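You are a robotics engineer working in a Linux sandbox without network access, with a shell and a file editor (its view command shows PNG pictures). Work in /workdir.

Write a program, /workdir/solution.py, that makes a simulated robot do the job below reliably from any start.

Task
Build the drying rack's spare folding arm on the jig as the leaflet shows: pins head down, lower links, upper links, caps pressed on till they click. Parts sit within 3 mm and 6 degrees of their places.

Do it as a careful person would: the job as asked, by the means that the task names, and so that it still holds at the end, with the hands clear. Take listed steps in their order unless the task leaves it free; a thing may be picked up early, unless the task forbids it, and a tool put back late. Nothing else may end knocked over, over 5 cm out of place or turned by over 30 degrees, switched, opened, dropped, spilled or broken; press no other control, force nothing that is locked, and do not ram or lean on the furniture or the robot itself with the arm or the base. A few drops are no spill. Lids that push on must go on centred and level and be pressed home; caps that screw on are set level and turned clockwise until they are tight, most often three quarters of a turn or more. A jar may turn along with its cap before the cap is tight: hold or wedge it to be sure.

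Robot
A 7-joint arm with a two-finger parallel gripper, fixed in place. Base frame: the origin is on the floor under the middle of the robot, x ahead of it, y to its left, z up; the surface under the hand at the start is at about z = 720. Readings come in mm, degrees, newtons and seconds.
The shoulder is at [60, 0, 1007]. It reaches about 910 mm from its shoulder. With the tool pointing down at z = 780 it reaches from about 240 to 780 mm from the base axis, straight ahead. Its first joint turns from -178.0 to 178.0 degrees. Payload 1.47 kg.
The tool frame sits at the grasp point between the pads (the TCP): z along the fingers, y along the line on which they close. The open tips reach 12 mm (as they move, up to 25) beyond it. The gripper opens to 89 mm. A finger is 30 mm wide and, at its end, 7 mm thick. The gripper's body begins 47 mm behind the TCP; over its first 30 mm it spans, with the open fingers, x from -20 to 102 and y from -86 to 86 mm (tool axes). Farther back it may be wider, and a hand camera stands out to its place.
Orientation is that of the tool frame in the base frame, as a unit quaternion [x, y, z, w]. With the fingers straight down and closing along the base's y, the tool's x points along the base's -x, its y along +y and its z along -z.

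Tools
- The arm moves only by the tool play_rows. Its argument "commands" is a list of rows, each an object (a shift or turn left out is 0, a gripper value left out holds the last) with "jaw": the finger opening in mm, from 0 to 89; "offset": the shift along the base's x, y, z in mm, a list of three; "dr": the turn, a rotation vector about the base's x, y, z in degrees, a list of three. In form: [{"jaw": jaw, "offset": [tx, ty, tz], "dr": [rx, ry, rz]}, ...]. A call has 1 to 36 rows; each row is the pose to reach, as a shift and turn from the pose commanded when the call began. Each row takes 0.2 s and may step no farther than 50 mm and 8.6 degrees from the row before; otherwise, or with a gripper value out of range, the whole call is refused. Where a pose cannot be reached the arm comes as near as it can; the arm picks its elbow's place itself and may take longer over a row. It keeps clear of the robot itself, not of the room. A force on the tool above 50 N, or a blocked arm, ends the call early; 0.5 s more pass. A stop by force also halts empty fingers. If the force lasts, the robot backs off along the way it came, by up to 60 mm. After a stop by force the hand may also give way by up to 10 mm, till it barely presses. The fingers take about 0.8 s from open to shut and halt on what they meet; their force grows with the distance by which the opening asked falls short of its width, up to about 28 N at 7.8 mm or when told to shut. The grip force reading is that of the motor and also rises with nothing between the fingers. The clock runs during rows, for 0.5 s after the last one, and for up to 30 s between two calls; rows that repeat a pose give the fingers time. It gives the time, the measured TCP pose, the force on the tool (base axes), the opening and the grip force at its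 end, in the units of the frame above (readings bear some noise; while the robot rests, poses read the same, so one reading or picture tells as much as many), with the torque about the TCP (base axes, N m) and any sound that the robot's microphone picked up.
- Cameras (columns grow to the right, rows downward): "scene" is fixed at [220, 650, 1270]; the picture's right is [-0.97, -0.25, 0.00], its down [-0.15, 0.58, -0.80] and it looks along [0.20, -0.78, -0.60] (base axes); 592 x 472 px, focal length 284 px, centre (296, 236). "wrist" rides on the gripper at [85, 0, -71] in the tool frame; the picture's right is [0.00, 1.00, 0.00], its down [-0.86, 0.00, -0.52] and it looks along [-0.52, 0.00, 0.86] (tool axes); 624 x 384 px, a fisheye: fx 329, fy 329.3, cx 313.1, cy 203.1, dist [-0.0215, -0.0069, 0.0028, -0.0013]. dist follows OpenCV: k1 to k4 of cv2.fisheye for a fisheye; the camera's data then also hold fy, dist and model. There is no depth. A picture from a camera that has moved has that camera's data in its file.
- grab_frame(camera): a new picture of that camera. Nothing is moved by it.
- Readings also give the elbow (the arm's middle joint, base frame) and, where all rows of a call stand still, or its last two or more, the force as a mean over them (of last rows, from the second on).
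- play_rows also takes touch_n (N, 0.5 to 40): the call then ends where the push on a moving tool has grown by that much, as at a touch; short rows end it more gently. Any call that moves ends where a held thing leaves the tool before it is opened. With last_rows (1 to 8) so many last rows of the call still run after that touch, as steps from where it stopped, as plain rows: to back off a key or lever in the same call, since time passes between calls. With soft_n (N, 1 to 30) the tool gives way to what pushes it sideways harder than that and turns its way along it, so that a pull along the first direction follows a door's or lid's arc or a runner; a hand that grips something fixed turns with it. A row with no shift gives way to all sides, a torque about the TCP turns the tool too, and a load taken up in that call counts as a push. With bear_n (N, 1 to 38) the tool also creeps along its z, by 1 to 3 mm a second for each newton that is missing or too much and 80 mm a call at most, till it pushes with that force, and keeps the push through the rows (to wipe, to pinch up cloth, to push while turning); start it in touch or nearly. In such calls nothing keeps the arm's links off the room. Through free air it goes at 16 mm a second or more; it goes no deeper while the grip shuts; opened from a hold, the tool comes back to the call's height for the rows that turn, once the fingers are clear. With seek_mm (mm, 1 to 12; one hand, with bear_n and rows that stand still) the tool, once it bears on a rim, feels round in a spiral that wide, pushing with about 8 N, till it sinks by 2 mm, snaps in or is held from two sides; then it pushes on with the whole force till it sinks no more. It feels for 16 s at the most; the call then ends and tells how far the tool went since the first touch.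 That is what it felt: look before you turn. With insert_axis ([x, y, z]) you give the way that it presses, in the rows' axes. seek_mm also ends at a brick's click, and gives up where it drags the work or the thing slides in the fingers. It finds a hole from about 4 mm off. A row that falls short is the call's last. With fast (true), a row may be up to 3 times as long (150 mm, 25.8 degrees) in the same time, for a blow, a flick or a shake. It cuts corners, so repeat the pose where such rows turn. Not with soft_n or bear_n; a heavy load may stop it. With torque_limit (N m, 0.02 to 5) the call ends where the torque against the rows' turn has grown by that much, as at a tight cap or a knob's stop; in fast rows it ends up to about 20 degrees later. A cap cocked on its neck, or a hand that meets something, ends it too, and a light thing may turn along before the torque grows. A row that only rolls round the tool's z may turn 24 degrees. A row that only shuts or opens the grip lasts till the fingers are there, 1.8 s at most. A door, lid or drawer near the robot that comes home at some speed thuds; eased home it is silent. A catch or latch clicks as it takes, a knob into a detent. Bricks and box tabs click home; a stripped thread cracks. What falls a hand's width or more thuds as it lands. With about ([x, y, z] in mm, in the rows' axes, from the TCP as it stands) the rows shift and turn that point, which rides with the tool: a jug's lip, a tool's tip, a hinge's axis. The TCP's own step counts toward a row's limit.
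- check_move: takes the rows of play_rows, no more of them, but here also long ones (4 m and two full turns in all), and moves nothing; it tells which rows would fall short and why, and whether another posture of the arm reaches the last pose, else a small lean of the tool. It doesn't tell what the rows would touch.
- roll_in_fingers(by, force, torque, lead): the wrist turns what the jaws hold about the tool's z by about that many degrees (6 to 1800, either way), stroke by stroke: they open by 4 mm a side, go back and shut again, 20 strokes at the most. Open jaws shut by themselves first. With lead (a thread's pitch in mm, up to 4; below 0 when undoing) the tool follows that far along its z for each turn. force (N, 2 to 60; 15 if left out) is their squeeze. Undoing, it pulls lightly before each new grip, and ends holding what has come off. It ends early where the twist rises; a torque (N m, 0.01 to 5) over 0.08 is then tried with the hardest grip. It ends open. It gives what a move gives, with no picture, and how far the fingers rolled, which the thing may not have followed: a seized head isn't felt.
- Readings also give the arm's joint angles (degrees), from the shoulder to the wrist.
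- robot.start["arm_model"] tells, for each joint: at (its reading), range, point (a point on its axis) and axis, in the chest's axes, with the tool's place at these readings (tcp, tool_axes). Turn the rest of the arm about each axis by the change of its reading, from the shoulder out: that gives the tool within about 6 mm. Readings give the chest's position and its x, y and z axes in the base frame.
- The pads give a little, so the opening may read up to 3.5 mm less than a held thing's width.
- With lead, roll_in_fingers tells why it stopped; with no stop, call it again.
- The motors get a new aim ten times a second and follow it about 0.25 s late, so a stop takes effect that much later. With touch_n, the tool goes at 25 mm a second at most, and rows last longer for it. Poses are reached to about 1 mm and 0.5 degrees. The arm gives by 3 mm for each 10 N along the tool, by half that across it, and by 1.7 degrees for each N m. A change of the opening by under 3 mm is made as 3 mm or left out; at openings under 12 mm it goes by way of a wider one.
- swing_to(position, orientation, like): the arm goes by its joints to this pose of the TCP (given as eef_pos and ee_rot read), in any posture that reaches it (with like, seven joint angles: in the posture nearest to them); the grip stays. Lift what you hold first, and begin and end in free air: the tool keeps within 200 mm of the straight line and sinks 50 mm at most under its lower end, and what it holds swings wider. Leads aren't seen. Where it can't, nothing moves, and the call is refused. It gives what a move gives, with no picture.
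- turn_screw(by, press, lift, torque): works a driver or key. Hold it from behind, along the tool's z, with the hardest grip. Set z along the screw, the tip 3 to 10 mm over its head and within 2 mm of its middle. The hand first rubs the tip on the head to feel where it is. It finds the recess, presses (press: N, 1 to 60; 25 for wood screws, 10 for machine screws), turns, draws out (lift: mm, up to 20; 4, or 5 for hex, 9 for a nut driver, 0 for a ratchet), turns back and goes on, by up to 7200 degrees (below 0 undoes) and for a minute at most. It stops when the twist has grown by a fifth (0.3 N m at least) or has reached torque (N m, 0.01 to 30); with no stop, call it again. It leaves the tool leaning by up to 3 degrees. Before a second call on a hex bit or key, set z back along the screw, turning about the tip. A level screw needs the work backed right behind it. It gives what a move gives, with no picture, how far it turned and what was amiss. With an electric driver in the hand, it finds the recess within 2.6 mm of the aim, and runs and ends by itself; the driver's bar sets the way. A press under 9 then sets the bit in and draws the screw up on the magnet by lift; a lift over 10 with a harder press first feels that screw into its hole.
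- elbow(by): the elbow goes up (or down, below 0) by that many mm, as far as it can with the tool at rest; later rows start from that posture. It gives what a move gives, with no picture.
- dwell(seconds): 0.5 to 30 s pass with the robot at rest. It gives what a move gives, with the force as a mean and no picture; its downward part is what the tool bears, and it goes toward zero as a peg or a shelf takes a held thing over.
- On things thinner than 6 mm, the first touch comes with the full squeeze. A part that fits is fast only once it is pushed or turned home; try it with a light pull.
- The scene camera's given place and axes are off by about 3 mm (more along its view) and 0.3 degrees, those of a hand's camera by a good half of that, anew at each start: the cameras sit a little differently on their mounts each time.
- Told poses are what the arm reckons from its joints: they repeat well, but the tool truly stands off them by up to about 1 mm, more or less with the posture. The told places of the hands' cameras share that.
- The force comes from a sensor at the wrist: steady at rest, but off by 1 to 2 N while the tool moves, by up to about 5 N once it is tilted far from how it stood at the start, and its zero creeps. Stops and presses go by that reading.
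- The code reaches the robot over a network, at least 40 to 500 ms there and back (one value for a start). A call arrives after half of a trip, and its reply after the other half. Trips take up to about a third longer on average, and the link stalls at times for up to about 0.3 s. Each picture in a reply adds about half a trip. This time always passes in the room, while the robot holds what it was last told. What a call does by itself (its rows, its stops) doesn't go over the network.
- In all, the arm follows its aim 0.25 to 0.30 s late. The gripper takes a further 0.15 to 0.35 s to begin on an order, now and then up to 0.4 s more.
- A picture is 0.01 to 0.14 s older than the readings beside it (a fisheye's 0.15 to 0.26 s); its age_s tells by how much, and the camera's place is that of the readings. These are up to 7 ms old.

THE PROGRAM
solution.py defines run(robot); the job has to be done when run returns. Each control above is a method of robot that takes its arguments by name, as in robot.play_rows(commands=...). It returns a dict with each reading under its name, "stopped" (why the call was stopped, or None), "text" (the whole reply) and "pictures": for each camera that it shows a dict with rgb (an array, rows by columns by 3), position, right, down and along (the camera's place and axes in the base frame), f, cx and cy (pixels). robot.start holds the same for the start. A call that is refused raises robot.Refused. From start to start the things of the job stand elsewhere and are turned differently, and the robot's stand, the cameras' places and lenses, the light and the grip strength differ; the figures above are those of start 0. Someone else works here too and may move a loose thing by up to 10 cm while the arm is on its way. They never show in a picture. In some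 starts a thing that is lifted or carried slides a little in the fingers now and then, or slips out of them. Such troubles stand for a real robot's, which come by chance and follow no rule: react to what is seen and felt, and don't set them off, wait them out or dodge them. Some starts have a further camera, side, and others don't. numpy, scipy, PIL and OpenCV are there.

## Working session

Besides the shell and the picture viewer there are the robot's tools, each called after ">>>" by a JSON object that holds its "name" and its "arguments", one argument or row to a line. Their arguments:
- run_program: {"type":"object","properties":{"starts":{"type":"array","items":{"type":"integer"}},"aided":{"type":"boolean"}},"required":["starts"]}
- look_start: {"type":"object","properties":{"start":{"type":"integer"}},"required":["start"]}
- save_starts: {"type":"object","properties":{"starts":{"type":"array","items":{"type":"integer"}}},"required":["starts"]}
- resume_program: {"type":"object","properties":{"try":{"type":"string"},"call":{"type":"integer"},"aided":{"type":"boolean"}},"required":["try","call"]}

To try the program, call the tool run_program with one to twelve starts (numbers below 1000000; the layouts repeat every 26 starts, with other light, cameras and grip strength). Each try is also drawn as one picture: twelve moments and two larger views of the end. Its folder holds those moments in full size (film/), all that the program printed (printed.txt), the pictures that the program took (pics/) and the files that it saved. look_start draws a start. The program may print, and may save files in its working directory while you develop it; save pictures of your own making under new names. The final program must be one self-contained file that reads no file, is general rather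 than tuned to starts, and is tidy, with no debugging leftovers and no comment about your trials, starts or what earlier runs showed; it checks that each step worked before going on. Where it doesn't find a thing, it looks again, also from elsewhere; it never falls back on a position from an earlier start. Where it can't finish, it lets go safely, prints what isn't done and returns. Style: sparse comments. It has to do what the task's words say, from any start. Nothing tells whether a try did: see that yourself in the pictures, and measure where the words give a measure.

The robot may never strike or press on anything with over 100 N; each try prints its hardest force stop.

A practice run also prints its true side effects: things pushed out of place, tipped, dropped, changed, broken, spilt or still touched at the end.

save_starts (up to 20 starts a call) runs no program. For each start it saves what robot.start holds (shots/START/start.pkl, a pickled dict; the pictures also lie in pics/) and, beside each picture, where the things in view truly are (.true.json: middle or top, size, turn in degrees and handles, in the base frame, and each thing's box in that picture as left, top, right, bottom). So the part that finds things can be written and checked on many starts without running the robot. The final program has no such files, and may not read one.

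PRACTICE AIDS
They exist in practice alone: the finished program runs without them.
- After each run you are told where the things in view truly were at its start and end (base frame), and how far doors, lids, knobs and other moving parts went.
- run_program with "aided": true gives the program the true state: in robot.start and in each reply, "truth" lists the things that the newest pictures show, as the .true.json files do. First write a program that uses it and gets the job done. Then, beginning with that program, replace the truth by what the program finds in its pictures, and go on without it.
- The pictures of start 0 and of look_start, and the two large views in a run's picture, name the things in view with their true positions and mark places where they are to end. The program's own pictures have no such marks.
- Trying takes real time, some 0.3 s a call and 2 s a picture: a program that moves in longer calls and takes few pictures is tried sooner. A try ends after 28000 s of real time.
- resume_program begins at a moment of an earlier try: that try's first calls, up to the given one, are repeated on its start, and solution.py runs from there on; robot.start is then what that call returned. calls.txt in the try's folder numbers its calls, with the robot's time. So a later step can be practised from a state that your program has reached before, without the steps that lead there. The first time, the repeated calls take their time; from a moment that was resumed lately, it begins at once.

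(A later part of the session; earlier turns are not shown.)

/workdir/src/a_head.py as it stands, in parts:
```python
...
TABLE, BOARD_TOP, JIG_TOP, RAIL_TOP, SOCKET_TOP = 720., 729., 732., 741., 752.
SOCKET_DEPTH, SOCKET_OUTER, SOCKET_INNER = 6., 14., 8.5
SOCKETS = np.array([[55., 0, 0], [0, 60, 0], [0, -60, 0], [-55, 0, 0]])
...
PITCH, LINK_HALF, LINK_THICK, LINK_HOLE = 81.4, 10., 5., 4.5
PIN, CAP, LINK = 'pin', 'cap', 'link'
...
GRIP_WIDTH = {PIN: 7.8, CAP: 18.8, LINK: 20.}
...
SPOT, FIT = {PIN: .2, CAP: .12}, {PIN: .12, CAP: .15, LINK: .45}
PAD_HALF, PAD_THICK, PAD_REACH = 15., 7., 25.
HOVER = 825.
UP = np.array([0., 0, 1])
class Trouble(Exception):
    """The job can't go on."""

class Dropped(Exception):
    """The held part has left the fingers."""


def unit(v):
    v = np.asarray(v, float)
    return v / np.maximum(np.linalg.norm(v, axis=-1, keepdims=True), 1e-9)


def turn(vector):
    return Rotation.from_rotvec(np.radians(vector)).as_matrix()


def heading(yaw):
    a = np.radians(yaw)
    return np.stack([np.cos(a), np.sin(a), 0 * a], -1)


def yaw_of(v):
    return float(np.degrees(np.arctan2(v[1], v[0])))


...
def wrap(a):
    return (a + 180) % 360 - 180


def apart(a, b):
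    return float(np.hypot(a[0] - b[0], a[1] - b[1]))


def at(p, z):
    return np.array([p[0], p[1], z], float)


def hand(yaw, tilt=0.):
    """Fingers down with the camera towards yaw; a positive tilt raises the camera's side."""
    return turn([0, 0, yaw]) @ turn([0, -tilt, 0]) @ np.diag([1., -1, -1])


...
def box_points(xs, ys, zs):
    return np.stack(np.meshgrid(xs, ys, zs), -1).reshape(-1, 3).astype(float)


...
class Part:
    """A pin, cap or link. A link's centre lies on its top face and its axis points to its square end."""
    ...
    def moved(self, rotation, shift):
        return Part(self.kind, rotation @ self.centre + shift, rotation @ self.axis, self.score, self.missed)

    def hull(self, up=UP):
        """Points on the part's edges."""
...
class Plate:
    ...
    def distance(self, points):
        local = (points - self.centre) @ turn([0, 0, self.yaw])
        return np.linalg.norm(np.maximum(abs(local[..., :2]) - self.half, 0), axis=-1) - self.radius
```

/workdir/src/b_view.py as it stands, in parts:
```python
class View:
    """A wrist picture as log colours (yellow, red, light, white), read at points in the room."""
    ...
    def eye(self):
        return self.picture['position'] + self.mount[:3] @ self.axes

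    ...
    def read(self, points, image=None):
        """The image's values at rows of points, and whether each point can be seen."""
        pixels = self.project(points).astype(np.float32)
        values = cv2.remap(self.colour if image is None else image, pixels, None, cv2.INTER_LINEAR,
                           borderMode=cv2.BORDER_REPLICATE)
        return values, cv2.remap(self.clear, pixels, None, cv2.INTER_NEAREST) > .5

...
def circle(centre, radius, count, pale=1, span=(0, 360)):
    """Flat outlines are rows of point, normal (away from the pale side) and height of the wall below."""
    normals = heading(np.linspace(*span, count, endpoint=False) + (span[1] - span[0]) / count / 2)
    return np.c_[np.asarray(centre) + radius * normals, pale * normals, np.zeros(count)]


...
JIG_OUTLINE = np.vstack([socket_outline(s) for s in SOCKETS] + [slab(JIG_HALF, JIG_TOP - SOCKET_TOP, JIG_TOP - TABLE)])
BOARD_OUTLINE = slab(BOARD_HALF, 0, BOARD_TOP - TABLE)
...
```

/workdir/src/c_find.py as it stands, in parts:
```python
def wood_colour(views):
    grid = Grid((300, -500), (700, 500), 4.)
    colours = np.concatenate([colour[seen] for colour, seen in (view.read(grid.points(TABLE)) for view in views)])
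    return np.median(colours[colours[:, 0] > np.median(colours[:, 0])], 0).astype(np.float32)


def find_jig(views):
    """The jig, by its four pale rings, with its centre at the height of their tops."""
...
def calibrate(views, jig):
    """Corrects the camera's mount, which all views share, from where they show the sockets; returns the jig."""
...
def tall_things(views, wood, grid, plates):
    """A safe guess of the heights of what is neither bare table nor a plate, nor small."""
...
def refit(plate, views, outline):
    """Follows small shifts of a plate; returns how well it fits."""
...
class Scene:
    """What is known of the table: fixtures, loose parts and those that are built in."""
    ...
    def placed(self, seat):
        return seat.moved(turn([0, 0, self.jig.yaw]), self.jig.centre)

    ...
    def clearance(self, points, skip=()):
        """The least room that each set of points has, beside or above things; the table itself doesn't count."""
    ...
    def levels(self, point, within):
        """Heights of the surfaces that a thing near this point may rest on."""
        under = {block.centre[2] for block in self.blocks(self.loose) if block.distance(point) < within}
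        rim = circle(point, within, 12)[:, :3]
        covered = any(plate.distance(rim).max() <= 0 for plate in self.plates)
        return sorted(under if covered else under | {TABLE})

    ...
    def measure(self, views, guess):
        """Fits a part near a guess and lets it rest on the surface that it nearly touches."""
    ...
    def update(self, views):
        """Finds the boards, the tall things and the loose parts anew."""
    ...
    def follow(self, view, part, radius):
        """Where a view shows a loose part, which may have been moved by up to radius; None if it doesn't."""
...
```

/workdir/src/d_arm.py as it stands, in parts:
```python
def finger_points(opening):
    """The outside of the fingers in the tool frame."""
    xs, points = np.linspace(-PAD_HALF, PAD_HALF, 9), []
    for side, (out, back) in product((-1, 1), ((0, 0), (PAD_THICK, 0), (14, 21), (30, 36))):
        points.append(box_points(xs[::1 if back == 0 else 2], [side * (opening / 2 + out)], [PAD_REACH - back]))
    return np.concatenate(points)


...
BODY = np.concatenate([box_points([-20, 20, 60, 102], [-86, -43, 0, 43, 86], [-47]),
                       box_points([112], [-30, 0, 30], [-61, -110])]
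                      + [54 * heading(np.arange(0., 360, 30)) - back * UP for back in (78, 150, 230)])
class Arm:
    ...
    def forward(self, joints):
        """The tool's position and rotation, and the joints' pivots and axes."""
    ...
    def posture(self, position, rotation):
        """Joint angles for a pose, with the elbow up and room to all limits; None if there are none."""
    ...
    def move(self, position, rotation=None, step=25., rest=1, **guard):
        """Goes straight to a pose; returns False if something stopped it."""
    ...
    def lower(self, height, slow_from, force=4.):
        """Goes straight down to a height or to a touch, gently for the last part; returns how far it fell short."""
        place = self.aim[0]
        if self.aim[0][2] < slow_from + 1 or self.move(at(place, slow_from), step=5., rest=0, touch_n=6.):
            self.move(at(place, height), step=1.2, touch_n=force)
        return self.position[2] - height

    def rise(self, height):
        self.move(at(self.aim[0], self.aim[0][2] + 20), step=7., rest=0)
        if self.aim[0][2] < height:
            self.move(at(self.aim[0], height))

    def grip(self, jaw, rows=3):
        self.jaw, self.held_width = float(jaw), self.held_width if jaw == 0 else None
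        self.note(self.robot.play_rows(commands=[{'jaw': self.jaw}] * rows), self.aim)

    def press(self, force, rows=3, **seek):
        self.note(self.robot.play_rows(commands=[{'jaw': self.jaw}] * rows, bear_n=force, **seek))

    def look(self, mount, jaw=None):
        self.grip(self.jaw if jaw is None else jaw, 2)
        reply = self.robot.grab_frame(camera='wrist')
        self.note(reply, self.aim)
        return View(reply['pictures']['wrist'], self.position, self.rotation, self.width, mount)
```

```bash
cd /workdir && cat > src/e_plan.py <<'E'


@dataclass
class Pinch:
    """A family of grips on a spot of a part. Shifts are the spot's place along the pads; the first are the best."""
    cost: float
    spot: np.ndarray
    tips: float
    yaws: np.ndarray
    shifts: tuple
    openings: tuple
    ready: bool = False
    endwise: bool = False


@dataclass
class Grasp:
    cost: float
    pinch: Pinch
    yaw: float
    position: np.ndarray
    rotation: np.ndarray
    opening: float
    ready: bool


def pinches(part, floor, pinned_end):
    """Ways to take a part: ready to be built in, fit to be turned over, or just good enough to move it."""
    centre, axis, bottom = part.centre, part.axis, part.hull()[:, 2].min()
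    along, anyhow, low = yaw_of(axis), np.arange(0., 360, 10), floor + 1.2
    both = along + np.array([0, 180])
    loosely = (both[:, None] + [0, -10, 10]).ravel()
    if part.kind == LINK:
        for (cost, offset), back in product(((0, 30), (3, 27), (3, 33), (15, -30), (30, 68), (35, -68)), (0, 1)):
            spot = centre + pinned_end * offset * axis
            yaw = yaw_of(pinned_end * np.sign(offset) * axis) + 180 * back
            yield Pinch(cost + 8 * back, spot, max(spot[2] - LINK_THICK - 1, low - .4), np.array([yaw]), (0,), (36, 28),
                        abs(offset) < 40)
    elif part.kind == PIN and part.tilt < 25:
        for cost, height in ((0, 10), (6, 15), (12, 19)):
            yield Pinch(cost, centre, bottom + height, anyhow, (0, -5, 5, -9, 9), (26, 18), part.tilt < 8)
    elif part.kind == CAP and abs(axis[2]) > .8:
        if axis[2] < 0:
            yield Pinch(0, centre, bottom + 2.5, anyhow, (-10,), (34, 28))
        for cost, height in ((0, 3), (8, 6.5), (25, 10.3)):
            yield Pinch(cost + 30 * (axis[2] < 0), centre, bottom + height, anyhow, (0, -5, 5, -9, 9), (34, 28),
                        height < 7 and part.tilt < 8)
    elif part.kind == PIN:
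        head, shank = centre - 10 * axis, centre + 3 * axis
        yield Pinch(0, shank, max(shank[2] - 6, low), along + np.array([0, -6, 6]), (-6.5,), (28, 22))
        for cost, depth in ((25, 7.3), (32, 3.5)):
            yield Pinch(cost, head, max(head[2] - depth, low), loosely, (0, -6, 6, -11, 11), (28, 23))
            yield Pinch(cost + 2, shank, max(shank[2] - depth, low), loosely, (0, -6, 6, -12, 12), (26, 22))
        if abs(axis[2]) < .4:
            yield Pinch(45, head, head[2] + 4.4, loosely + 90, (0, -6, 6), (20, 15), endwise=True)
    else:
        yield Pinch(0, centre, max(centre[2] - 7.5, low), along + np.array([0, -6, 6]), (-11,), (34, 28))
        for cost, depth in ((25, 7.5), (32, 3)):
            yield Pinch(cost, centre, max(centre[2] - depth, low), loosely, (0, -6, 6, -11, 11), (34, 28))
        for cost, height in ((28, -5), (36, 1), (42, 4)):
            yield Pinch(cost, centre, centre[2] + height, loosely + 90, (0, -6, 6), (28, 22), endwise=True)


def reach_lean(arm, point):
    """The least outward lean with which the hand gets to a point."""
    bearing = yaw_of(point - arm.pivots[0])
    for lean in range(0, 25, 2):
        if all(arm.posture(at(point, z) + 4 * heading(bearing), hand(bearing, lean)) is not None
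               for z in (point[2] + PAD_REACH, HOVER)):
            return turn(-lean * heading(bearing + 90))
    return np.eye(3)


def plan_grasp(scene, arm, part, pinned_end=1):
    """The best grip for which the hand has room, or None."""
    floor = max([level for level in scene.levels(part.centre, 1) if level < part.centre[2]], default=TABLE)
    lean, options = reach_lean(arm, part.centre), []
    upright = np.allclose(lean, np.eye(3))
    for pinch in pinches(part, floor, pinned_end):
        rotations = np.array([lean @ hand(yaw) for yaw in pinch.yaws])
        for shift, opening in product(pinch.shifts, pinch.openings):
            fingers = finger_points(opening) @ rotations.transpose(0, 2, 1)
            positions = at(pinch.spot, pinch.tips + 3) - rotations @ [shift, 0, PAD_REACH - 3]
            positions[:, 2] = pinch.tips - fingers[..., 2].min(1)
            points = positions[:, None] + np.concatenate([fingers, BODY @ rotations.transpose(0, 2, 1)], 1)
            for yaw, position, rotation, room in zip(pinch.yaws, positions, rotations, scene.clearance(points, [part])):
                repeats = sum(abs(wrap(2 * (yaw - old.yaw))) < 50 and abs(pinch.tips - old.pinch.tips) < 2.5
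                              and apart(position, old.position) < 8 for old in part.missed)
                cost = (pinch.cost + .5 * abs(shift - pinch.shifts[0]) + .4 * (pinch.openings[0] - opening)
                        + max(0, 7 - room) ** 2 + .02 * abs(wrap(yaw - arm.yaw)) + 30 * repeats
                        + .5 * (len(pinch.yaws) < 10) * abs(wrap(2 * (yaw - pinch.yaws[0]))) / 2)
                if room > 1:
                    options.append(Grasp(cost, pinch, yaw, position, rotation, opening,
                                         pinch.ready and (upright or part.kind == LINK)))
    for grasp in sorted(options, key=lambda grasp: grasp.cost)[:200]:
        if all(arm.posture(at(grasp.position, z), grasp.rotation) is not None for z in (grasp.position[2], HOVER)):
            return grasp
    return None


def in_hand(arm, part, pinch):
    """The part in the tool frame, once the pads have centred and aligned it."""
    held = part.moved(arm.rotation.T, -arm.rotation.T @ arm.position)
    spot, offset = arm.rotation.T @ (pinch.spot - arm.position), (part.centre - pinch.spot) @ part.axis
    held.axis = unit(held.axis * ([0, 1, 0] if pinch.endwise else [1, 0, 1]))
    held.centre = spot * [1, 0, 1] + offset * held.axis
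    return held


def righting_tilt(held):
    """The hand's tilt for setting a part down, so that it falls upright or a cap gets a quarter turn nearer."""
    if abs(held.axis[1]) > .5:
        return 0.
    wanted = np.degrees(np.arctan2(held.axis[0], -held.axis[2]))
    if held.kind == LINK:
        return float(np.clip(wrap(2 * wanted - 180) / 2, -25, 25))
    if held.kind == CAP and abs(wanted) > 150:
        wanted = wanted % 360 - 90
    for tilt in np.linspace(np.clip(wanted, -30, 80), 0, 81):
        down = hand(0, tilt).T @ -UP
        lowest = (held.hull() @ down).max()
        if (BODY @ down).max() < lowest - 1.5 and (finger_points(0) @ down).max() < lowest + 2:
            return float(tilt) if abs(tilt - wanted) < 36 else 0.
    return 0.
E
cat > src/f_job.py <<'E'


def seats():
    """The steps in order: name, the part as it must end up on the jig, its pinned end and how far it slides on."""
    for n, socket in enumerate(SOCKETS, 1):
        yield f'pin {n}', Part(PIN, socket + (13 - SOCKET_DEPTH) * UP, UP), 1, SOCKET_DEPTH
    for layer, name, pairs in ((1, 'lower', ((1, 0), (2, 3))), (2, 'upper', ((1, 3), (2, 0)))):
        for n, (middle, end) in enumerate(pairs, 1):
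            towards = unit(SOCKETS[end] - SOCKETS[middle])
            pinned_end = int(np.sign(towards[1]))
            link = Part(LINK, SOCKETS[middle] + layer * LINK_THICK * UP, pinned_end * towards)
            yield f'{name} link {n}', link, pinned_end, 25 - layer * LINK_THICK
    for n, socket in enumerate(SOCKETS, 1):
        yield f'cap {n}', Part(CAP, socket + 18 * UP, UP), 1, 9.


class Job:
    def __init__(self, robot):
        self.arm, self.mount, self.scene, self.held = Arm(robot), np.zeros(6), None, None
        self.steps, self.surveys = list(seats()), 0

    # Moving about

    def hand_points(self, opening=None):
        points = [finger_points(self.arm.width if opening is None else opening), BODY]
        return np.concatenate(points + ([self.held.hull(-UP)] if self.held else []))

    def room(self, poses):
        points = self.hand_points(max(self.arm.width, self.arm.jaw))
        points = np.array([position + points @ rotation.T for position, rotation in poses])
        return np.minimum(self.scene.clearance(points), points[..., 2].min(1) - TABLE)

    def can_hover(self, position, rotation):
        return self.arm.posture(position, rotation) is not None and self.room([(position, rotation)])[0] > 10

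    def swing(self, position, rotation):
        """Goes to a pose through free air, by a detour if need be."""
        arm, ends = self.arm, [self.arm.aim, (position, rotation)]
        for up, back in ((0, 0), (50, 0), (50, 80), (130, 60), (130, 160)):
            stops = [(p + up * UP - back * unit(at(p, 0)) * (apart(p, (0, 0)) > 520), r) for p, r in ends if up]
            legs = [(*pose, arm.posture(*pose)) for pose in stops + ends[1:]]
            if any(leg[2] is None for leg in legs):
                continue
            if self.scene is not None and self.scene.tall is not None:
                postures = [arm.joints] + [leg[2] for leg in legs]
                room = self.room([arm.forward(q)[:2] for a, b in zip(postures, postures[1:])
                                  for q in np.linspace(a, b, int(abs(b - a).max() / 4) + 4)])
                if room.min() < min(10, room[0] - 1, room[-1] - 1):
                    continue
            if all(arm.swing(*leg) for leg in legs):
                return
            arm.rise(arm.position[2] + 40)
            raise Blocked('the arm met something on its way')
        raise Blocked('there is no free way for the arm')

    def look_from(self, point, rotation, jaw=None):
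        self.swing(point, rotation)
        return self.arm.look(self.mount, jaw)

    def free_yaws(self, point, yaws, lean=np.eye(3)):
        return [yaw for yaw in yaws if self.can_hover(at(point, HOVER), lean @ hand(yaw))]

    # Finding things

    def survey(self):
        """Looks the table over, from other places each time."""
        if self.surveys >= 9:
            raise Trouble('a part is nowhere to be seen')
        far, near = ([(-400, -135, 135, 400), (350, 0, -350)], [(-520, -260, 0, 260, 520), (480, 170, -170, -480)],
                     [(-460, -200, 70, 330), (420, 90, -90, -420)])[self.surveys % 3]
        poses = ([(at((563 - max(abs(y) - 400, 0) / 2, y), 946), hand(y / 25, 31)) for y in far]
                 + [(at((428, y), 966), hand(y / 25, 10)) for y in near])
        self.surveys += 1
        self.arm.grip(0)
        scene, self.scene = self.scene, None
        try:
            if self.arm.position[2] < 940:
                self.arm.rise(940)
            views = [self.look_from(*pose) for pose in poses]
        finally:
            self.scene = scene
        if scene is None or refit(scene.jig, views, JIG_OUTLINE) < .3:
            jig = find_jig(views)
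            if jig is None:
                return self.survey() if self.surveys < 3 else self.give_up('the jig is nowhere to be seen')
            self.scene = scene or Scene(wood_colour(views), jig)
            self.scene.jig = jig
        if scene is None:
            self.scene.tall = tall_things(views, self.scene.wood, self.scene.grid, self.scene.plates)
            self.arm.grip(89)
            above = [self.look_from(at(jig.centre, 850), hand(yaw)) for yaw in (90, 0, -90, -160)]
            for _ in range(2):
                self.scene.jig = calibrate(views + above, self.scene.jig)
        self.scene.update(views)

    def give_up(self, why):
        raise Trouble(why)

    def choose(self, kind, pinned_end):
        """The next part of a kind to go for, or the part that is in its way."""
        while not any(part.kind == kind and len(part.missed) < 5 for part in self.scene.loose):
            self.survey()

        def effort(part):
            grasp = plan_grasp(self.scene, self.arm, part, pinned_end)
            return 40 * len(part.missed) + (grasp.cost if grasp else 100) + .03 * apart(part.centre, self.arm.position)
        return min((part for part in self.scene.loose if part.kind == kind), key=effort)

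    def inspect(self, part, pinned_end):
        """Measures a part from two sides, the last look being from right above the grasp; returns that grasp."""
        scene, arm, views = self.scene, self.arm, []
        for _ in range(8):
            grasp = plan_grasp(scene, arm, part, pinned_end)
            enough = len(views) >= (1 if part.kind == LINK else 2)
            if enough and (grasp is None or len(views) > 3
                           or apart(grasp.position, arm.position) < 15 and abs(wrap(grasp.yaw - arm.yaw)) < 12):
                return grasp
            if grasp and (views or part.kind == LINK):
                pose = at(grasp.position, HOVER), grasp.rotation
            else:
                pose = self.side_view(part.centre, grasp.yaw if grasp else arm.yaw)
            views.append(self.look_from(*pose, jaw=60))
            found = scene.follow(views[-1], part, 135)
            if found is None:
                break
            if apart(found.centre, part.centre) > 8:
                views = views[-1:] if apart(found.centre, part.centre) < 25 else []
            if len(views) > 1 or views and part.kind == LINK:
                found = scene.measure(views[-3:], found)
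                if found.score < FIT[part.kind]:
                    scene.marks.append(found.centre)
                    break
                for board in scene.boards:
                    if board.distance(part.centre) < 40:
                        refit(board, views, BOARD_OUTLINE)
            part.centre, part.axis = found.centre, found.axis
        scene.loose.remove(part)
        return None

    def side_view(self, point, yaw):
        """A hover pose that looks at a point from the side opposite to yaw, or as near to that as there is room."""
        lean = reach_lean(self.arm, point)
        for height, offset in product((HOVER, HOVER + 50, HOVER + 110), (150, 120, 90, 60, 30, 0)):
            for side in sorted((yaw + offset, yaw - offset), key=lambda side: abs(wrap(side - yaw_of(point)))):
                if self.can_hover(at(point, height), lean @ hand(side)):
                    return at(point, height), lean @ hand(side)
        raise Blocked('there is no room to look at a part')

    # Taking and setting down

    def take(self, part, grasp):
        arm, height = self.arm, grasp.position[2]
        arm.jaw = float(grasp.opening)
        if apart(grasp.position, arm.position) > 30 or abs(wrap(grasp.yaw - arm.yaw)) > 20:
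            self.swing(at(grasp.position, HOVER), grasp.rotation)
        arm.move(at(grasp.position, HOVER - 10), grasp.rotation, rest=3)
        short = arm.lower(height, part.hull()[:, 2].max() + PAD_REACH + 4)
        if short < 2.5:
            arm.grip(0)
            if arm.width > 4:
                self.held, arm.held_width = in_hand(arm, part, grasp.pinch), arm.width
                self.scene.loose.remove(part)
            else:
                arm.grip(grasp.opening)
        if not self.held:
            part.missed.append(grasp)
        arm.rise(HOVER)
        return self.held is not None

    def free_spot(self, tilt):
        """A pose for setting the held part down on the open table in front of the jig."""
        scene, held = self.scene, self.held
        wish = scene.jig.centre - [170, 0, 0]
        spots = sorted(box_points(np.arange(330, 461, 26), np.arange(-330, 331, 30), [TABLE]),
                       key=lambda spot: abs(spot[0] - wish[0]) + .3 * abs(spot[1] - wish[1]))
        for margin, spot in product((45, 20), spots):
            if scene.clearance(np.vstack([spot, circle(spot, 15, 8)[:, :3]])) < margin:
                continue
            for yaw in sorted((90, -90, 120, -120), key=lambda yaw: abs(yaw) + .1 * abs(wrap(yaw - self.arm.yaw))):
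                rotation = hand(yaw, tilt)
                position = spot - rotation @ held.centre
                position[2] = TABLE - (held.hull(-UP) @ rotation[2]).min()
                points = position + self.hand_points(40) @ rotation.T
                if scene.clearance(points) > 12 and self.arm.posture(position, rotation) is not None \
                        and self.can_hover(at(position, HOVER), rotation):
                    return position, rotation
        raise Trouble('there is no room to set a part down')

    def set_aside(self):
        """Sets the held part down in the open, turned towards upright."""
        arm = self.arm
        position, rotation = self.free_spot(righting_tilt(self.held))
        self.swing(at(position, HOVER), rotation)
        arm.lower(position[2] - 5, position[2] + 12, 3.)
        self.scene.loose.append(self.release(arm.width + 18))

    def release(self, jaw):
        """Lets go and rises; returns the part as it was left."""
        part, self.held = self.held.moved(self.arm.rotation, self.arm.position), None
        self.arm.grip(jaw, 5)
        self.arm.rise(HOVER)
        return part

    def fetch(self, kind, pinned_end):
        """One go at getting a part into the hand the right way up; returns whether it is there."""
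        part = self.choose(kind, pinned_end)
        grasp = self.inspect(part, pinned_end)
        if grasp is None and part in self.scene.loose:
            part.missed.append(None)
            near = [other for other in self.scene.loose
                    if other is not part and other.kind != LINK and apart(other.centre, part.centre) < 70]
            if near:
                part = min(near, key=lambda other: apart(other.centre, part.centre))
                grasp = self.inspect(part, pinned_end)
        if grasp is None or not self.take(part, grasp):
            return False
        if part.kind == kind and grasp.ready and abs(self.arm.width - GRIP_WIDTH[kind]) < 2:
            return True
        self.set_aside()
        return False

    # Building in

    def pose_for(self, seat, yaw):
        """The tool's pose with the held part on its seat."""
        target, held = self.scene.placed(seat), self.held
        if held.kind == LINK:
            yaw = yaw_of(target.axis * np.sign(held.axis[0]))
            tilt = np.degrees(np.arctan(held.axis[2] / held.axis[0]))
        else:
            tilt = np.degrees(np.arctan2(held.axis[0], -held.axis[2]))
        rotation = hand(yaw, tilt)
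        return target.centre - rotation @ held.centre, rotation

    def install(self, seat, depth):
        """Brings the held part home; returns whether it went there."""
        arm, kind, clicks = self.arm, seat.kind, self.arm.clicks
        target = self.scene.placed(seat)
        yaw = self.free_yaws(target.centre, (0, -45, 45, -90, 90))[0]
        for _ in range(3):
            position, rotation = self.pose_for(seat, yaw)
            view = self.look_from(at(position, HOVER), rotation)
            self.check_hold(view)
            position, rotation = self.pose_for(seat, yaw)
            arm.move(at(position, HOVER - 5), rotation, rest=2)
            short = arm.lower(position[2] - 3, position[2] + depth + 5, 3.5) - 3
            if short > 2.5 + (kind == CAP):
                arm.press(8., seek_mm=5.)
                short = arm.position[2] - position[2]
            if kind == CAP and short < 4:
                for rows in (8, 20):
                    if arm.clicks == clicks:
                        arm.press(38., rows)
                return arm.clicks > clicks
            if short < 2.5 or kind == PIN:
                return True
            arm.rise(HOVER)
        return False

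    def check_hold(self, view):
        pass

    def verify(self, seat, part):
        """Looks whether a part that was just let go sits on its seat; if not, it counts as loose again."""
        scene, arm, target = self.scene, self.arm, self.scene.placed(seat)
        views = [arm.look(self.mount, 60)]
        if seat.kind != LINK:
            views.append(self.look_from(*self.side_view(target.centre, arm.yaw)))
        return True

    def build(self, seat, pinned_end, depth):
        for _ in range(16):
            try:
                if not self.fetch(seat.kind, pinned_end):
                    continue
                if not self.install(seat, depth):
                    self.arm.rise(HOVER)
                    self.set_aside()
                elif self.verify(seat, self.release(self.arm.width + 10)):
                    self.scene.built.append(seat)
                    return
            except Dropped:
                part, self.held = self.held.moved(self.arm.rotation, self.arm.position), None
                part.centre[2] = BOARD_TOP + 7
                self.scene.loose.append(part)
                self.arm.rise(HOVER)
        raise Trouble('too many tries have failed')

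    def run(self):
        self.survey()
        while self.steps:
            self.build(*self.steps[0][1:])
            self.steps.pop(0)
        self.arm.rise(950)


def run(robot):
    job = Job(robot)
    try:
        job.run()
    except Trouble as trouble:
        print(f'Not done: {", ".join(step[0] for step in job.steps)}; {trouble}.')
E
python3 - <<'E'
s=open('/workdir/src/a_head.py').read()
s=s.replace('''class Dropped(Exception):''','''class Blocked(Trouble):
    """The arm can't get to where it should."""


class Dropped(Exception):''')
open('/workdir/src/a_head.py','w').write(s)
s=open('/workdir/src/e_plan.py').read()
s=s.replace("for old in part.missed)","for old in part.missed if old)")
open('/workdir/src/e_plan.py','w').write(s)
E
cat > src/z_dev.py <<'E'


# ---- development logging
import pickle, time, traceback, functools
np.set_printoptions(precision=1, suppress=True, linewidth=200)
LOG, REC, T0 = [], [], time.time()
NAMES = {'pivot pin': PIN, 'pin cap': CAP, 'flat link': LINK}
STATE = {'truth': None, 'calls': 0, 'pic': 0}
def log(*a, loud=False):
    line = '%d ' % STATE['calls'] + ' '.join(x if isinstance(x, str) else '%.2f' % x if isinstance(x, float) else str(x) for x in a)
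    LOG.append(line)
    if loud: print(line)
def show(p):
    if p is None: return 'None'
    s = '%s %s t%.0f y%.0f s%.2f' % (p.kind, p.centre, p.tilt, yaw_of(p.axis), p.score)
    T = [t for t in STATE['truth'] or [] if NAMES.get(t['name']) == p.kind]
    if T:
        t = min(T, key=lambda t: apart(t['centre'], p.centre)); s += ' (err %s T%s)' % (p.centre - t['centre'] - (2.5 * UP if p.kind == LINK else 0), t.get('tilt'))
    return s
def spy(cls, name, after):
    f = getattr(cls, name)
    @functools.wraps(f)
    def g(*a, **k):
        r = f(*a, **k); after(r, *a, **k); return r
    setattr(cls, name, g)
_note = Arm.note
def note(self, reply, aim=None):
    STATE['calls'] += 'arm_model' not in reply; STATE['reply'] = reply
    if 'truth' in reply: STATE['truth'] = reply['truth']
    if reply['stopped'] and not any(w in reply['stopped'] for w in ('as much as was asked', 'it sank')): log('STOP', reply['stopped'][:150], np.array(reply['eef_pos']), loud=True)
    if reply.get('heard') not in (None, 'snap'): log('HEARD', reply['heard'], loud=True)
    try: return _note(self, reply, aim)
    except Dropped:
        log('DROPPED at', np.array(reply['eef_pos']), loud=True); raise
Arm.note = note
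def looked(v, arm, *a, **k):
    v.call = STATE['calls']
    REC.append(dict(call=v.call, pic=v.picture, p=v.tcp, R=v.rotation, width=arm.width, truth=STATE['truth'], mount=v.mount.copy(), held=None if not STATE['job'].held else (STATE['job'].held.kind, STATE['job'].held.centre.copy(), STATE['job'].held.axis.copy())))
spy(Arm, 'look', looked)
spy(Arm, 'lower', lambda r, arm, h, *a: log('  lower', h, 'short', float(r), 'F', np.array(STATE['reply']['ft_force'])))
spy(Arm, 'press', lambda r, arm, f, *a, **k: log('  press', f, k, arm.position, STATE['reply'].get('the tool went since the first touch'), STATE['reply'].get('heard'), str(STATE['reply']['stopped'])[:45]))
spy(Arm, 'swing', lambda r, arm, p, R, q: abs(arm.joints - q).max() > 6 and log('  posture', q, arm.joints))
def surveyed(r, job):
    log('survey', job.surveys, 'jig', job.scene.jig.centre, job.scene.jig.yaw, 'mount', job.mount, [b.centre[:2] for b in job.scene.boards], loud=job.surveys > 1)
    for p in job.scene.loose: log('   ', show(p))
spy(Job, 'survey', surveyed)
spy(Job, 'inspect', lambda g, job, part, e: log('inspect', show(part), 'GONE' if part not in job.scene.loose else 'NOGRASP' if g is None else 'cost %.0f/%.0f yaw %.0f z %.1f open %d %s' % (g.cost, g.pinch.cost, g.yaw, g.position[2], g.opening, 'ready' * g.ready), loud=g is None))
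spy(Job, 'take', lambda r, job, part, g: log('  take', r, job.arm.width, job.held and job.held.centre, loud=not r))
spy(Job, 'free_spot', lambda r, job, tilt: log('  aside', job.held.kind, 'tilt', tilt, r[0]))
spy(Job, 'install', lambda r, job, seat, d: log('  install', seat.kind, r, loud=not r))
spy(Job, 'verify', lambda r, job, seat, *a: log('  verify', seat.kind, r, loud=not r))
def run(robot, _run=run):
    _init = Job.__init__
    def init(self, robot): STATE['job'] = self; _init(self, robot)
    Job.__init__ = init
    try: _run(robot)
    except Exception: print(traceback.format_exc()[-900:])
    job = STATE['job']
    print('calls', STATE['calls'], 'robot s', STATE['reply']['time_s'], 'real s %.0f' % (time.time() - T0), 'asides', sum('aside' in l for l in LOG))
    open('log.txt', 'w').write('\n'.join(LOG) + '\n')
    for r in REC: r['pic'] = {k: v for k, v in r['pic'].items() if k != 'rgb'}
    pickle.dump(dict(rec=REC, wood=job.scene and job.scene.wood, jig=job.scene and (job.scene.jig.centre, job.scene.jig.yaw)), open('rec.pkl', 'wb'))
E
cat > build.sh <<'E'
#!/bin/bash
cd /workdir/src
cat a_head.py b_view.py c_find.py d_arm.py e_plan.py f_job.py > ../solution.py
[ "$1" = dev ] && cat z_dev.py >> ../solution.py
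python3 -m py_compile ../solution.py && wc -l ../solution.py
E
chmod +x build.sh; ./build.sh dev
```

```text
1265 ../solution.py
```

>>> {"name": "run_program", "arguments": {
  "starts": [1],
  "aided": true
}}

```text
start 1: the program crashed; ended at 8 s after 4 calls; force stops 0; side effects: none; picture: runs/011_start1/film.png
truly, at the start (base frame, mm): pivot pin middle [604.0, 141.0, 733.0], turned -179.0 degrees; pivot pin middle [446.0, 148.0, 733.0], turned -174.0 degrees; pivot pin middle [496.0, -414.0, 742.0], turned 20.0 degrees; pivot pin middle [445.0, -217.0, 733.0], turned -7.0 degrees; flat link middle [578.0, 265.0, 743.0], turned -90.0 degrees; flat link middle [578.0, -325.0, 743.0], turned -90.0 degrees; flat link middle [633.0, 265.0, 743.0], turned -90.0 degrees; flat link middle [633.0, -325.0, 743.0], turned -90.0 degrees; pin cap middle [445.0, 231.0, 727.0], turned 127.0 degrees; pin cap middle [483.0, 300.0, 736.0], turned -5.0 degrees; pin cap middle [430.0, -298.0, 727.0], turned -164.0 degrees; pin cap middle [388.0, -345.0, 727.0], turned 167.0 degrees; blue parts board middle [558.0, -325.0, 730.0], turned -90.0 degrees; link jig middle [538.0, -30.0, 736.0], turned -90.0 degrees
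truly, at the end (base frame, mm): pivot pin middle [604.0, 141.0, 733.0], turned -179.0 degrees; pivot pin middle [446.0, 148.0, 733.0], turned -174.0 degrees; pivot pin middle [445.0, -217.0, 733.0], turned -7.0 degrees; flat link middle [578.0, 265.0, 743.0], turned -90.0 degrees; flat link middle [578.0, -325.0, 743.0], turned -90.0 degrees; flat link middle [633.0, 265.0, 743.0], turned -90.0 degrees; flat link middle [633.0, -325.0, 743.0], turned -90.0 degrees; pin cap middle [445.0, 231.0, 727.0], turned 127.0 degrees; pin cap middle [483.0, 300.0, 736.0], turned -5.0 degrees; pin cap middle [388.0, -345.0, 727.0], turned 167.0 degrees; blue parts board middle [558.0, -325.0, 730.0], turned -90.0 degrees; link jig middle [538.0, -30.0, 736.0], turned -90.0 degrees
~~~~~~^^
  File "solution.py", line 1191, in run
    self.survey()
    ~~~~~~~~~~~^^
  File "solution.py", line 1227, in g
    r = f(*a, **k); after(r, *a, **k); return r
  File "solution.py", line 980, in survey
    views = [self.look_from(*pose) for pose in poses]
             ~~~~~~~~~~~~~~^^^^^^^
  File "solution.py", line 959, in look_from
    return self.arm.look(self.mount, jaw)
           ~~~~~~~~~~~~~^^^^^^^^^^^^^^^^^
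  File "solution.py", line 1227, in g
    r = f(*a, **k); after(r, *a, **k); return r
  File "solution.py", line 776, in look
    self.note(reply, self.aim)
    ~~~~~~~~~^^^^^^^^^^^^^^^^^
  File "solution.py", line 1235, in note
    try: return _note(self, reply, aim)
                ~~~~~^^^^^^^^^^^^^^^^^^
  File "solution.py", line 695, in note
    self.position = np.array(reply['eef_pos'], float)
                             ~~~~~^^^^^^^^^^^
KeyError: 'eef_pos'

Traceback (most recent call last):
  File "solution.py", line 1262, in run
    print('calls', STATE['calls'], 'robot s', STATE['reply']['time_s'], 'real s %.0f' % (time.time() - T0), 'asides', sum('aside' in l for l in LOG))
                                              ~~~~~~~~~~~~~~^^^^^^^^^^
KeyError: 'time_s'
```

```bash
cd /workdir && python3 - <<'E'
s=open('src/d_arm.py').read()
s=s.replace('''        reply = self.robot.grab_frame(camera='wrist')
        self.note(reply, self.aim)
        return View(reply['pictures']['wrist'], self.position, self.rotation, self.width, mount)
''','''        picture = self.robot.grab_frame(camera='wrist')['pictures']['wrist']
        return View(picture, self.position, self.rotation, self.width, mount)
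''')
open('src/d_arm.py','w').write(s)
s=open('src/z_dev.py').read()
s=s.replace('''    _init = Job.__init__
''','''    _init = Job.__init__
    class Proxy:
        start = robot.start
        def __getattr__(self, name):
            def call(**k):
                r = getattr(robot, name)(**k); STATE['calls'] += 1
                if 'truth' in r and name == 'grab_frame': STATE['truth'] = r['truth']
                return r
            return call
''').replace("try: _run(robot)","try: _run(Proxy())").replace("""    STATE['calls'] += 'arm_model' not in reply; STATE['reply'] = reply
    if 'truth' in reply: STATE['truth'] = reply['truth']
""","    STATE['reply'] = reply\n")
open('src/z_dev.py','w').write(s)
E
./build.sh dev
```

```text
1271 ../solution.py
```

>>> {"name": "run_program", "arguments": {
  "starts": [2],
  "aided": true
}}

```text
start 2: the program ran to its end; ended at 643 s after 306 calls; force stops 0; side effects: none; picture: runs/012_start2/film.png
truly, at the start (base frame, mm): pivot pin middle [542.0, 219.0, 742.0], turned -82.0 degrees; pivot pin middle [537.0, 128.0, 742.0], turned -108.0 degrees; pivot pin middle [465.0, -389.0, 742.0], turned 99.0 degrees; pivot pin middle [684.0, -381.0, 726.0], turned -90.0 degrees; flat link middle [581.0, 222.0, 743.0], turned -89.0 degrees; flat link middle [572.0, -382.0, 743.0], turned -91.0 degrees; flat link middle [636.0, 222.0, 743.0], turned -89.0 degrees; flat link middle [627.0, -383.0, 743.0], turned -91.0 degrees; pin cap middle [658.0, 86.0, 727.0], turned -73.0 degrees; pin cap middle [437.0, 151.0, 727.0], turned 8.0 degrees; pin cap middle [412.0, -367.0, 727.0], turned 6.0 degrees; pin cap middle [489.0, -424.0, 736.0], turned -176.0 degrees; green parts board middle [561.0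, 221.0, 730.0], turned -89.0 degrees; blue t-shirt middle [589.0, 513.0, 752.0], its own corners (two of the hem, then the upper outer ends) [[593.0, 434.0, 721.0], [585.0, 506.0, 721.0], [687.0, 562.0, 721.0], [512.0, 458.0, 721.0]], the middle of its top edge [611.0, 597.0, 725.0], 20% lying open
truly, at the end (base frame, mm): pivot pin middle [538.0, -20.0, 759.0], turned -103.0 degrees; pivot pin middle [538.0, -140.0, 759.0], turned 106.0 degrees; pivot pin middle [483.0, -80.0, 759.0], turned 135.0 degrees; flat link middle [538.0, -140.0, 754.0], turned -47.0 degrees; flat link middle [538.0, -20.0, 754.0], turned -48.0 degrees; flat link middle [538.0, -140.0, 759.0], turned -132.0 degrees; flat link middle [538.0, -20.0, 759.0], turned -133.0 degrees; pin cap middle [658.0, 86.0, 727.0], turned -73.0 degrees; pin cap middle [351.0, -96.0, 729.0], turned 0.0 degrees; pin cap middle [593.0, -80.0, 770.0], turned 109.0 degrees; pin cap middle [489.0, -424.0, 736.0], turned -176.0 degrees; link jig middle [538.0, -80.0, 736.0], turned -90.0 degrees; blue parts board middle [552.0, -382.0, 730.0], turned -91.0 degrees; green parts board middle [561.0, 221.0, 730.0], turned -89.0 degrees
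^^^^^^^^^^^^
  File "solution.py", line 950, in swing
    if all(arm.swing(*leg) for leg in legs):
       ~~~^^^^^^^^^^^^^^^^^^^^^^^^^^^^^^^^^
  File "solution.py", line 950, in <genexpr>
    if all(arm.swing(*leg) for leg in legs):
           ~~~~~~~~~^^^^^^
  File "solution.py", line 1226, in g
    r = f(*a, **k); after(r, *a, **k); return r
  File "solution.py", line 738, in swing
    reply = self.robot.swing_to(position=position.tolist(), like=posture.tolist(),
                                orientation=Rotation.from_matrix(rotation).as_quat().tolist())
  File "solution.py", line 1259, in call
    r = getattr(robot, name)(**k); STATE['calls'] += 1
           ~~~~~~~~~~~~^^
Refused: it found no way there; nothing moved

calls 305 robot s 642.0 real s 578 asides 3
```

```bash
cd /workdir && cut -c1-170 runs/012_start2/log.txt
```

```text
5   posture [-14.9  -4.2   0.  137.9  17.5  16.3 -25. ] [-21.4  -4.3   6.7 138.1  18.8  16.2 -25.7]
14   posture [ 45.5   1.4  -0.  117.9  -6.6  52.3  35.1] [ 38.3   1.2   7.2 118.3  -6.9  51.9  35.6]
24   posture [-45.6  -0.7   0.  112.    6.   60.3 -34.2] [-39.3  -0.7  -6.3 112.1   5.7  60.2 -33.9]
37 survey 1 jig [538.1 -80.5 752. ] -0.04 mount [ 1.  -1.1 -1.9  0.1 -0.1 -0.1] [array([ 552.1, -382.6]), array([560.6, 221.4])]
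37     link [580.5 221.3 746. ] t90 y91 s0.72 (err [-0.5 -0.7  0.5] T0)
37     link [635.6 221.9 746. ] t90 y91 s0.69 (err [-0.4 -0.1  0.5] T0)
37     link [ 626.9 -382.5  746. ] t90 y90 s0.66 (err [-0.1  0.5  0.5] T0)
37     link [ 571.9 -381.8  746. ] t90 y90 s0.65 (err [-0.1  0.2  0.5] T0)
37     pin [537.  127.8 742. ] t0 y0 s0.47 (err [ 0.  -0.2  0. ] T0)
37     pin [ 684.3 -380.9  726.7] t103 y-2 s0.46 (err [0.3 0.1 0.7] T103)
37     pin [541.8 218.2 742. ] t0 y0 s0.37 (err [-0.2 -0.8  0. ] T0)
37     pin [ 464.7 -389.9  742. ] t0 y0 s0.34 (err [-0.3 -0.9  0. ] T0)
37     cap [ 489.6 -423.2  736. ] t0 y0 s0.63 (err [0.6 0.8 0. ] T0)
37     cap [658.   86.3 731.6] t0 y0 s0.38 (err [0.  0.3 4.6] T0)
37     cap [ 409.9 -370.4  727. ] t0 y0 s0.38 (err [-2.1 -3.4  0. ] T0)
37     cap [435.9 152.2 727. ] t180 y-180 s0.37 (err [-1.1  1.2  0. ] T180)
43 inspect pin [536.7 127.3 742. ] t0 y0 s0.47 (err [-0.3 -0.7  0. ] T0) cost 0/0 yaw 0 z 764.0 open 26 ready
46   lower 764.00 short 0.20 F [-0.2  0.   0.2]
49   take True 7.50 [ 0.2  0.  22. ]
55   lower 778.00 short 3.10 F [-0.3  0.   0.3]
55   install pin True
63   verify pin True
69 inspect pin [541.8 218.2 742. ] t0 y0 s0.37 (err [-0.2 -0.8  0. ] T0) cost 0/0 yaw 20 z 764.0 open 26 ready
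72   lower 764.00 short -0.20 F [-0.3  0.   0.1]
75   take True 7.50 [-0. -0. 22.]
81   lower 778.00 short 8.20 F [-0.2  0.1 -0.1]
82   press 8.00 {'seek_mm': 5.0} [537.  -20.2 781. ] [-1.2, -0.1, -5.6] None stopped in row 3: it sank and bears again, or
82   install pin True
90   verify pin True
96 inspect pin [ 464.4 -389.6  742. ] t0 y0 s0.34 (err [-0.6 -0.6  0. ] T0) cost 0/0 yaw 0 z 764.0 open 26 ready
99   lower 764.00 short 0.20 F [-0.2 -0.1 -0.1]
102   take True 8.10 [ 0.   0.  22.3]
108   lower 778.30 short 8.20 F [-0.1  0.   0.2]
109   press 8.00 {'seek_mm': 5.0} [ 537.9 -140.2  780.8] [-0.1, 0.2, -0.5] None None
109   install pin True
117   verify pin True
123 inspect pin [ 684.5 -382.   726.7] t103 y-2 s0.46 (err [ 0.5 -1.   0.7] T103) cost 25/25 yaw -2 z 748.2 open 28 
126   lower 748.24 short -0.34 F [-0.1 -0.2 -0.1]
129   take True 15.60 [ 9.7  0.  22.2]
129   aside pin tilt 0.00 [356.  -80.3 749.7]
132   lower 744.69 short 4.51 F [ 0.   0.  -0.4]
141 inspect pin [356.1 -90.1 726.7] t103 y-88 s0.46 (err [ 0.1 -1.1  0.7] T103) cost 0/0 yaw -88 z 746.2 open 28 
144   lower 746.20 short 0.20 F [ 0.1 -0.1  0. ]
147   take True 8.10 [-9.7 -0.  19.7]
147   aside pin tilt 72.00 [356.  -74.3 750.6]
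150   lower 745.55 short 5.65 F [1.2 0.5 0.6]
159 inspect pin [354.6 -79.7 733. ] t0 y0 s0.46 (err [-0.4 -0.7  0. ] T0) cost 0/0 yaw 60 z 755.0 open 26 ready
162   lower 755.00 short 0.30 F [-0.1 -0.1 -0.1]
165   take True 7.50 [ 0.3  0.  22.3]
171   lower 778.30 short 8.60 F [-0.3 -0.1  0.1]
172   press 8.00 {'seek_mm': 5.0} [481.6 -80.3 781.3] [-1.1, 0.0, -5.6] None stopped in row 3: it sank and bears again, or
172   install pin True
180   verify pin True
183 inspect link [ 571.5 -383.   746. ] t90 y89 s0.65 (err [-0.5 -1.   0.5] T0) cost 3/3 yaw -91 z 765.0 open 36 ready
186   lower 765.00 short -0.30 F [-0.1 -0.2 -0.1]
189   take True 20.00 [-27.2   0.   18.9]
195   lower 772.90 short 3.00 F [0.  0.2 0.3]
195   install link True
200   verify link True
203 inspect link [580.9 221.4 746. ] t90 y91 s0.72 (err [-0.1 -0.6  0.5] T0) cost 3/3 yaw 91 z 765.0 open 36 ready
206   lower 765.00 short -0.10 F [-0.1 -0.2 -0.2]
209   take True 20.00 [-26.8   0.   19.2]
215   lower 773.20 short 3.10 F [0.  0.1 0.1]
215   install link True
220   verify link True
223 inspect link [ 626.6 -383.3  746. ] t90 y89 s0.66 (err [-0.4 -0.3  0.5] T0) cost 3/3 yaw -91 z 765.0 open 36 ready
226   lower 765.00 short 0.40 F [ 0.1 -0.1 -0.2]
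229   take True 20.00 [-27.3  -0.   19.6]
235   lower 778.60 short 3.10 F [0.  0.1 0.8]
235   install link True
240   verify link True
243 inspect link [635.8 222.2 746. ] t90 y91 s0.69 (err [-0.2  0.2  0.5] T0) cost 3/3 yaw 91 z 765.0 open 36 ready
246   lower 765.00 short 0.00 F [ 0.   0.1 -0.2]
249   take True 20.00 [-27.1  -0.   19.2]
255   lower 778.30 short 3.00 F [-0.2  0.   0.3]
255   install link True
260   verify link True
266 inspect cap [ 411.4 -368.4  727. ] t0 y0 s0.38 (err [-0.6 -1.4  0. ] T0) cost 0/0 yaw 260 z 748.0 open 34 ready
269   lower 748.00 short -0.20 F [-0.1 -0.1 -0.1]
272   take True 18.70 [-0.1  0.  20.9]
278   lower 787.90 short 3.40 F [ 0.1 -0.1  0.7]
279   press 38.00 {} [596.3 -80.7 787. ] None snap None
279   install cap True
287   verify cap True
288   posture [ 22.1   1.7   0.  141.1   0.   37.1  12.1] [ 16.    1.6   6.1 141.4  -0.4  37.   12.3]
291   posture [  23.2    0.7    0.   142.4    0.    36.9 -126.8] [  14.2    0.6    8.9  142.5    0.1   36.7 -126.9]
293 inspect cap [437.9 149.8 727. ] t180 y-180 s0.37 (err [ 0.9 -1.2  0. ] T180) cost 0/0 yaw 150 z 747.5 open 34 
296   lower 747.50 short 0.10 F [0.  0.2 0.1]
299   take True 18.70 [-9.6 -0.  20.6]
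299   aside cap tilt 70.00 [ 356.  -106.1  747.2]
302   lower 742.25 short 3.45 F [ 2.  -0.9 -2.4]
```

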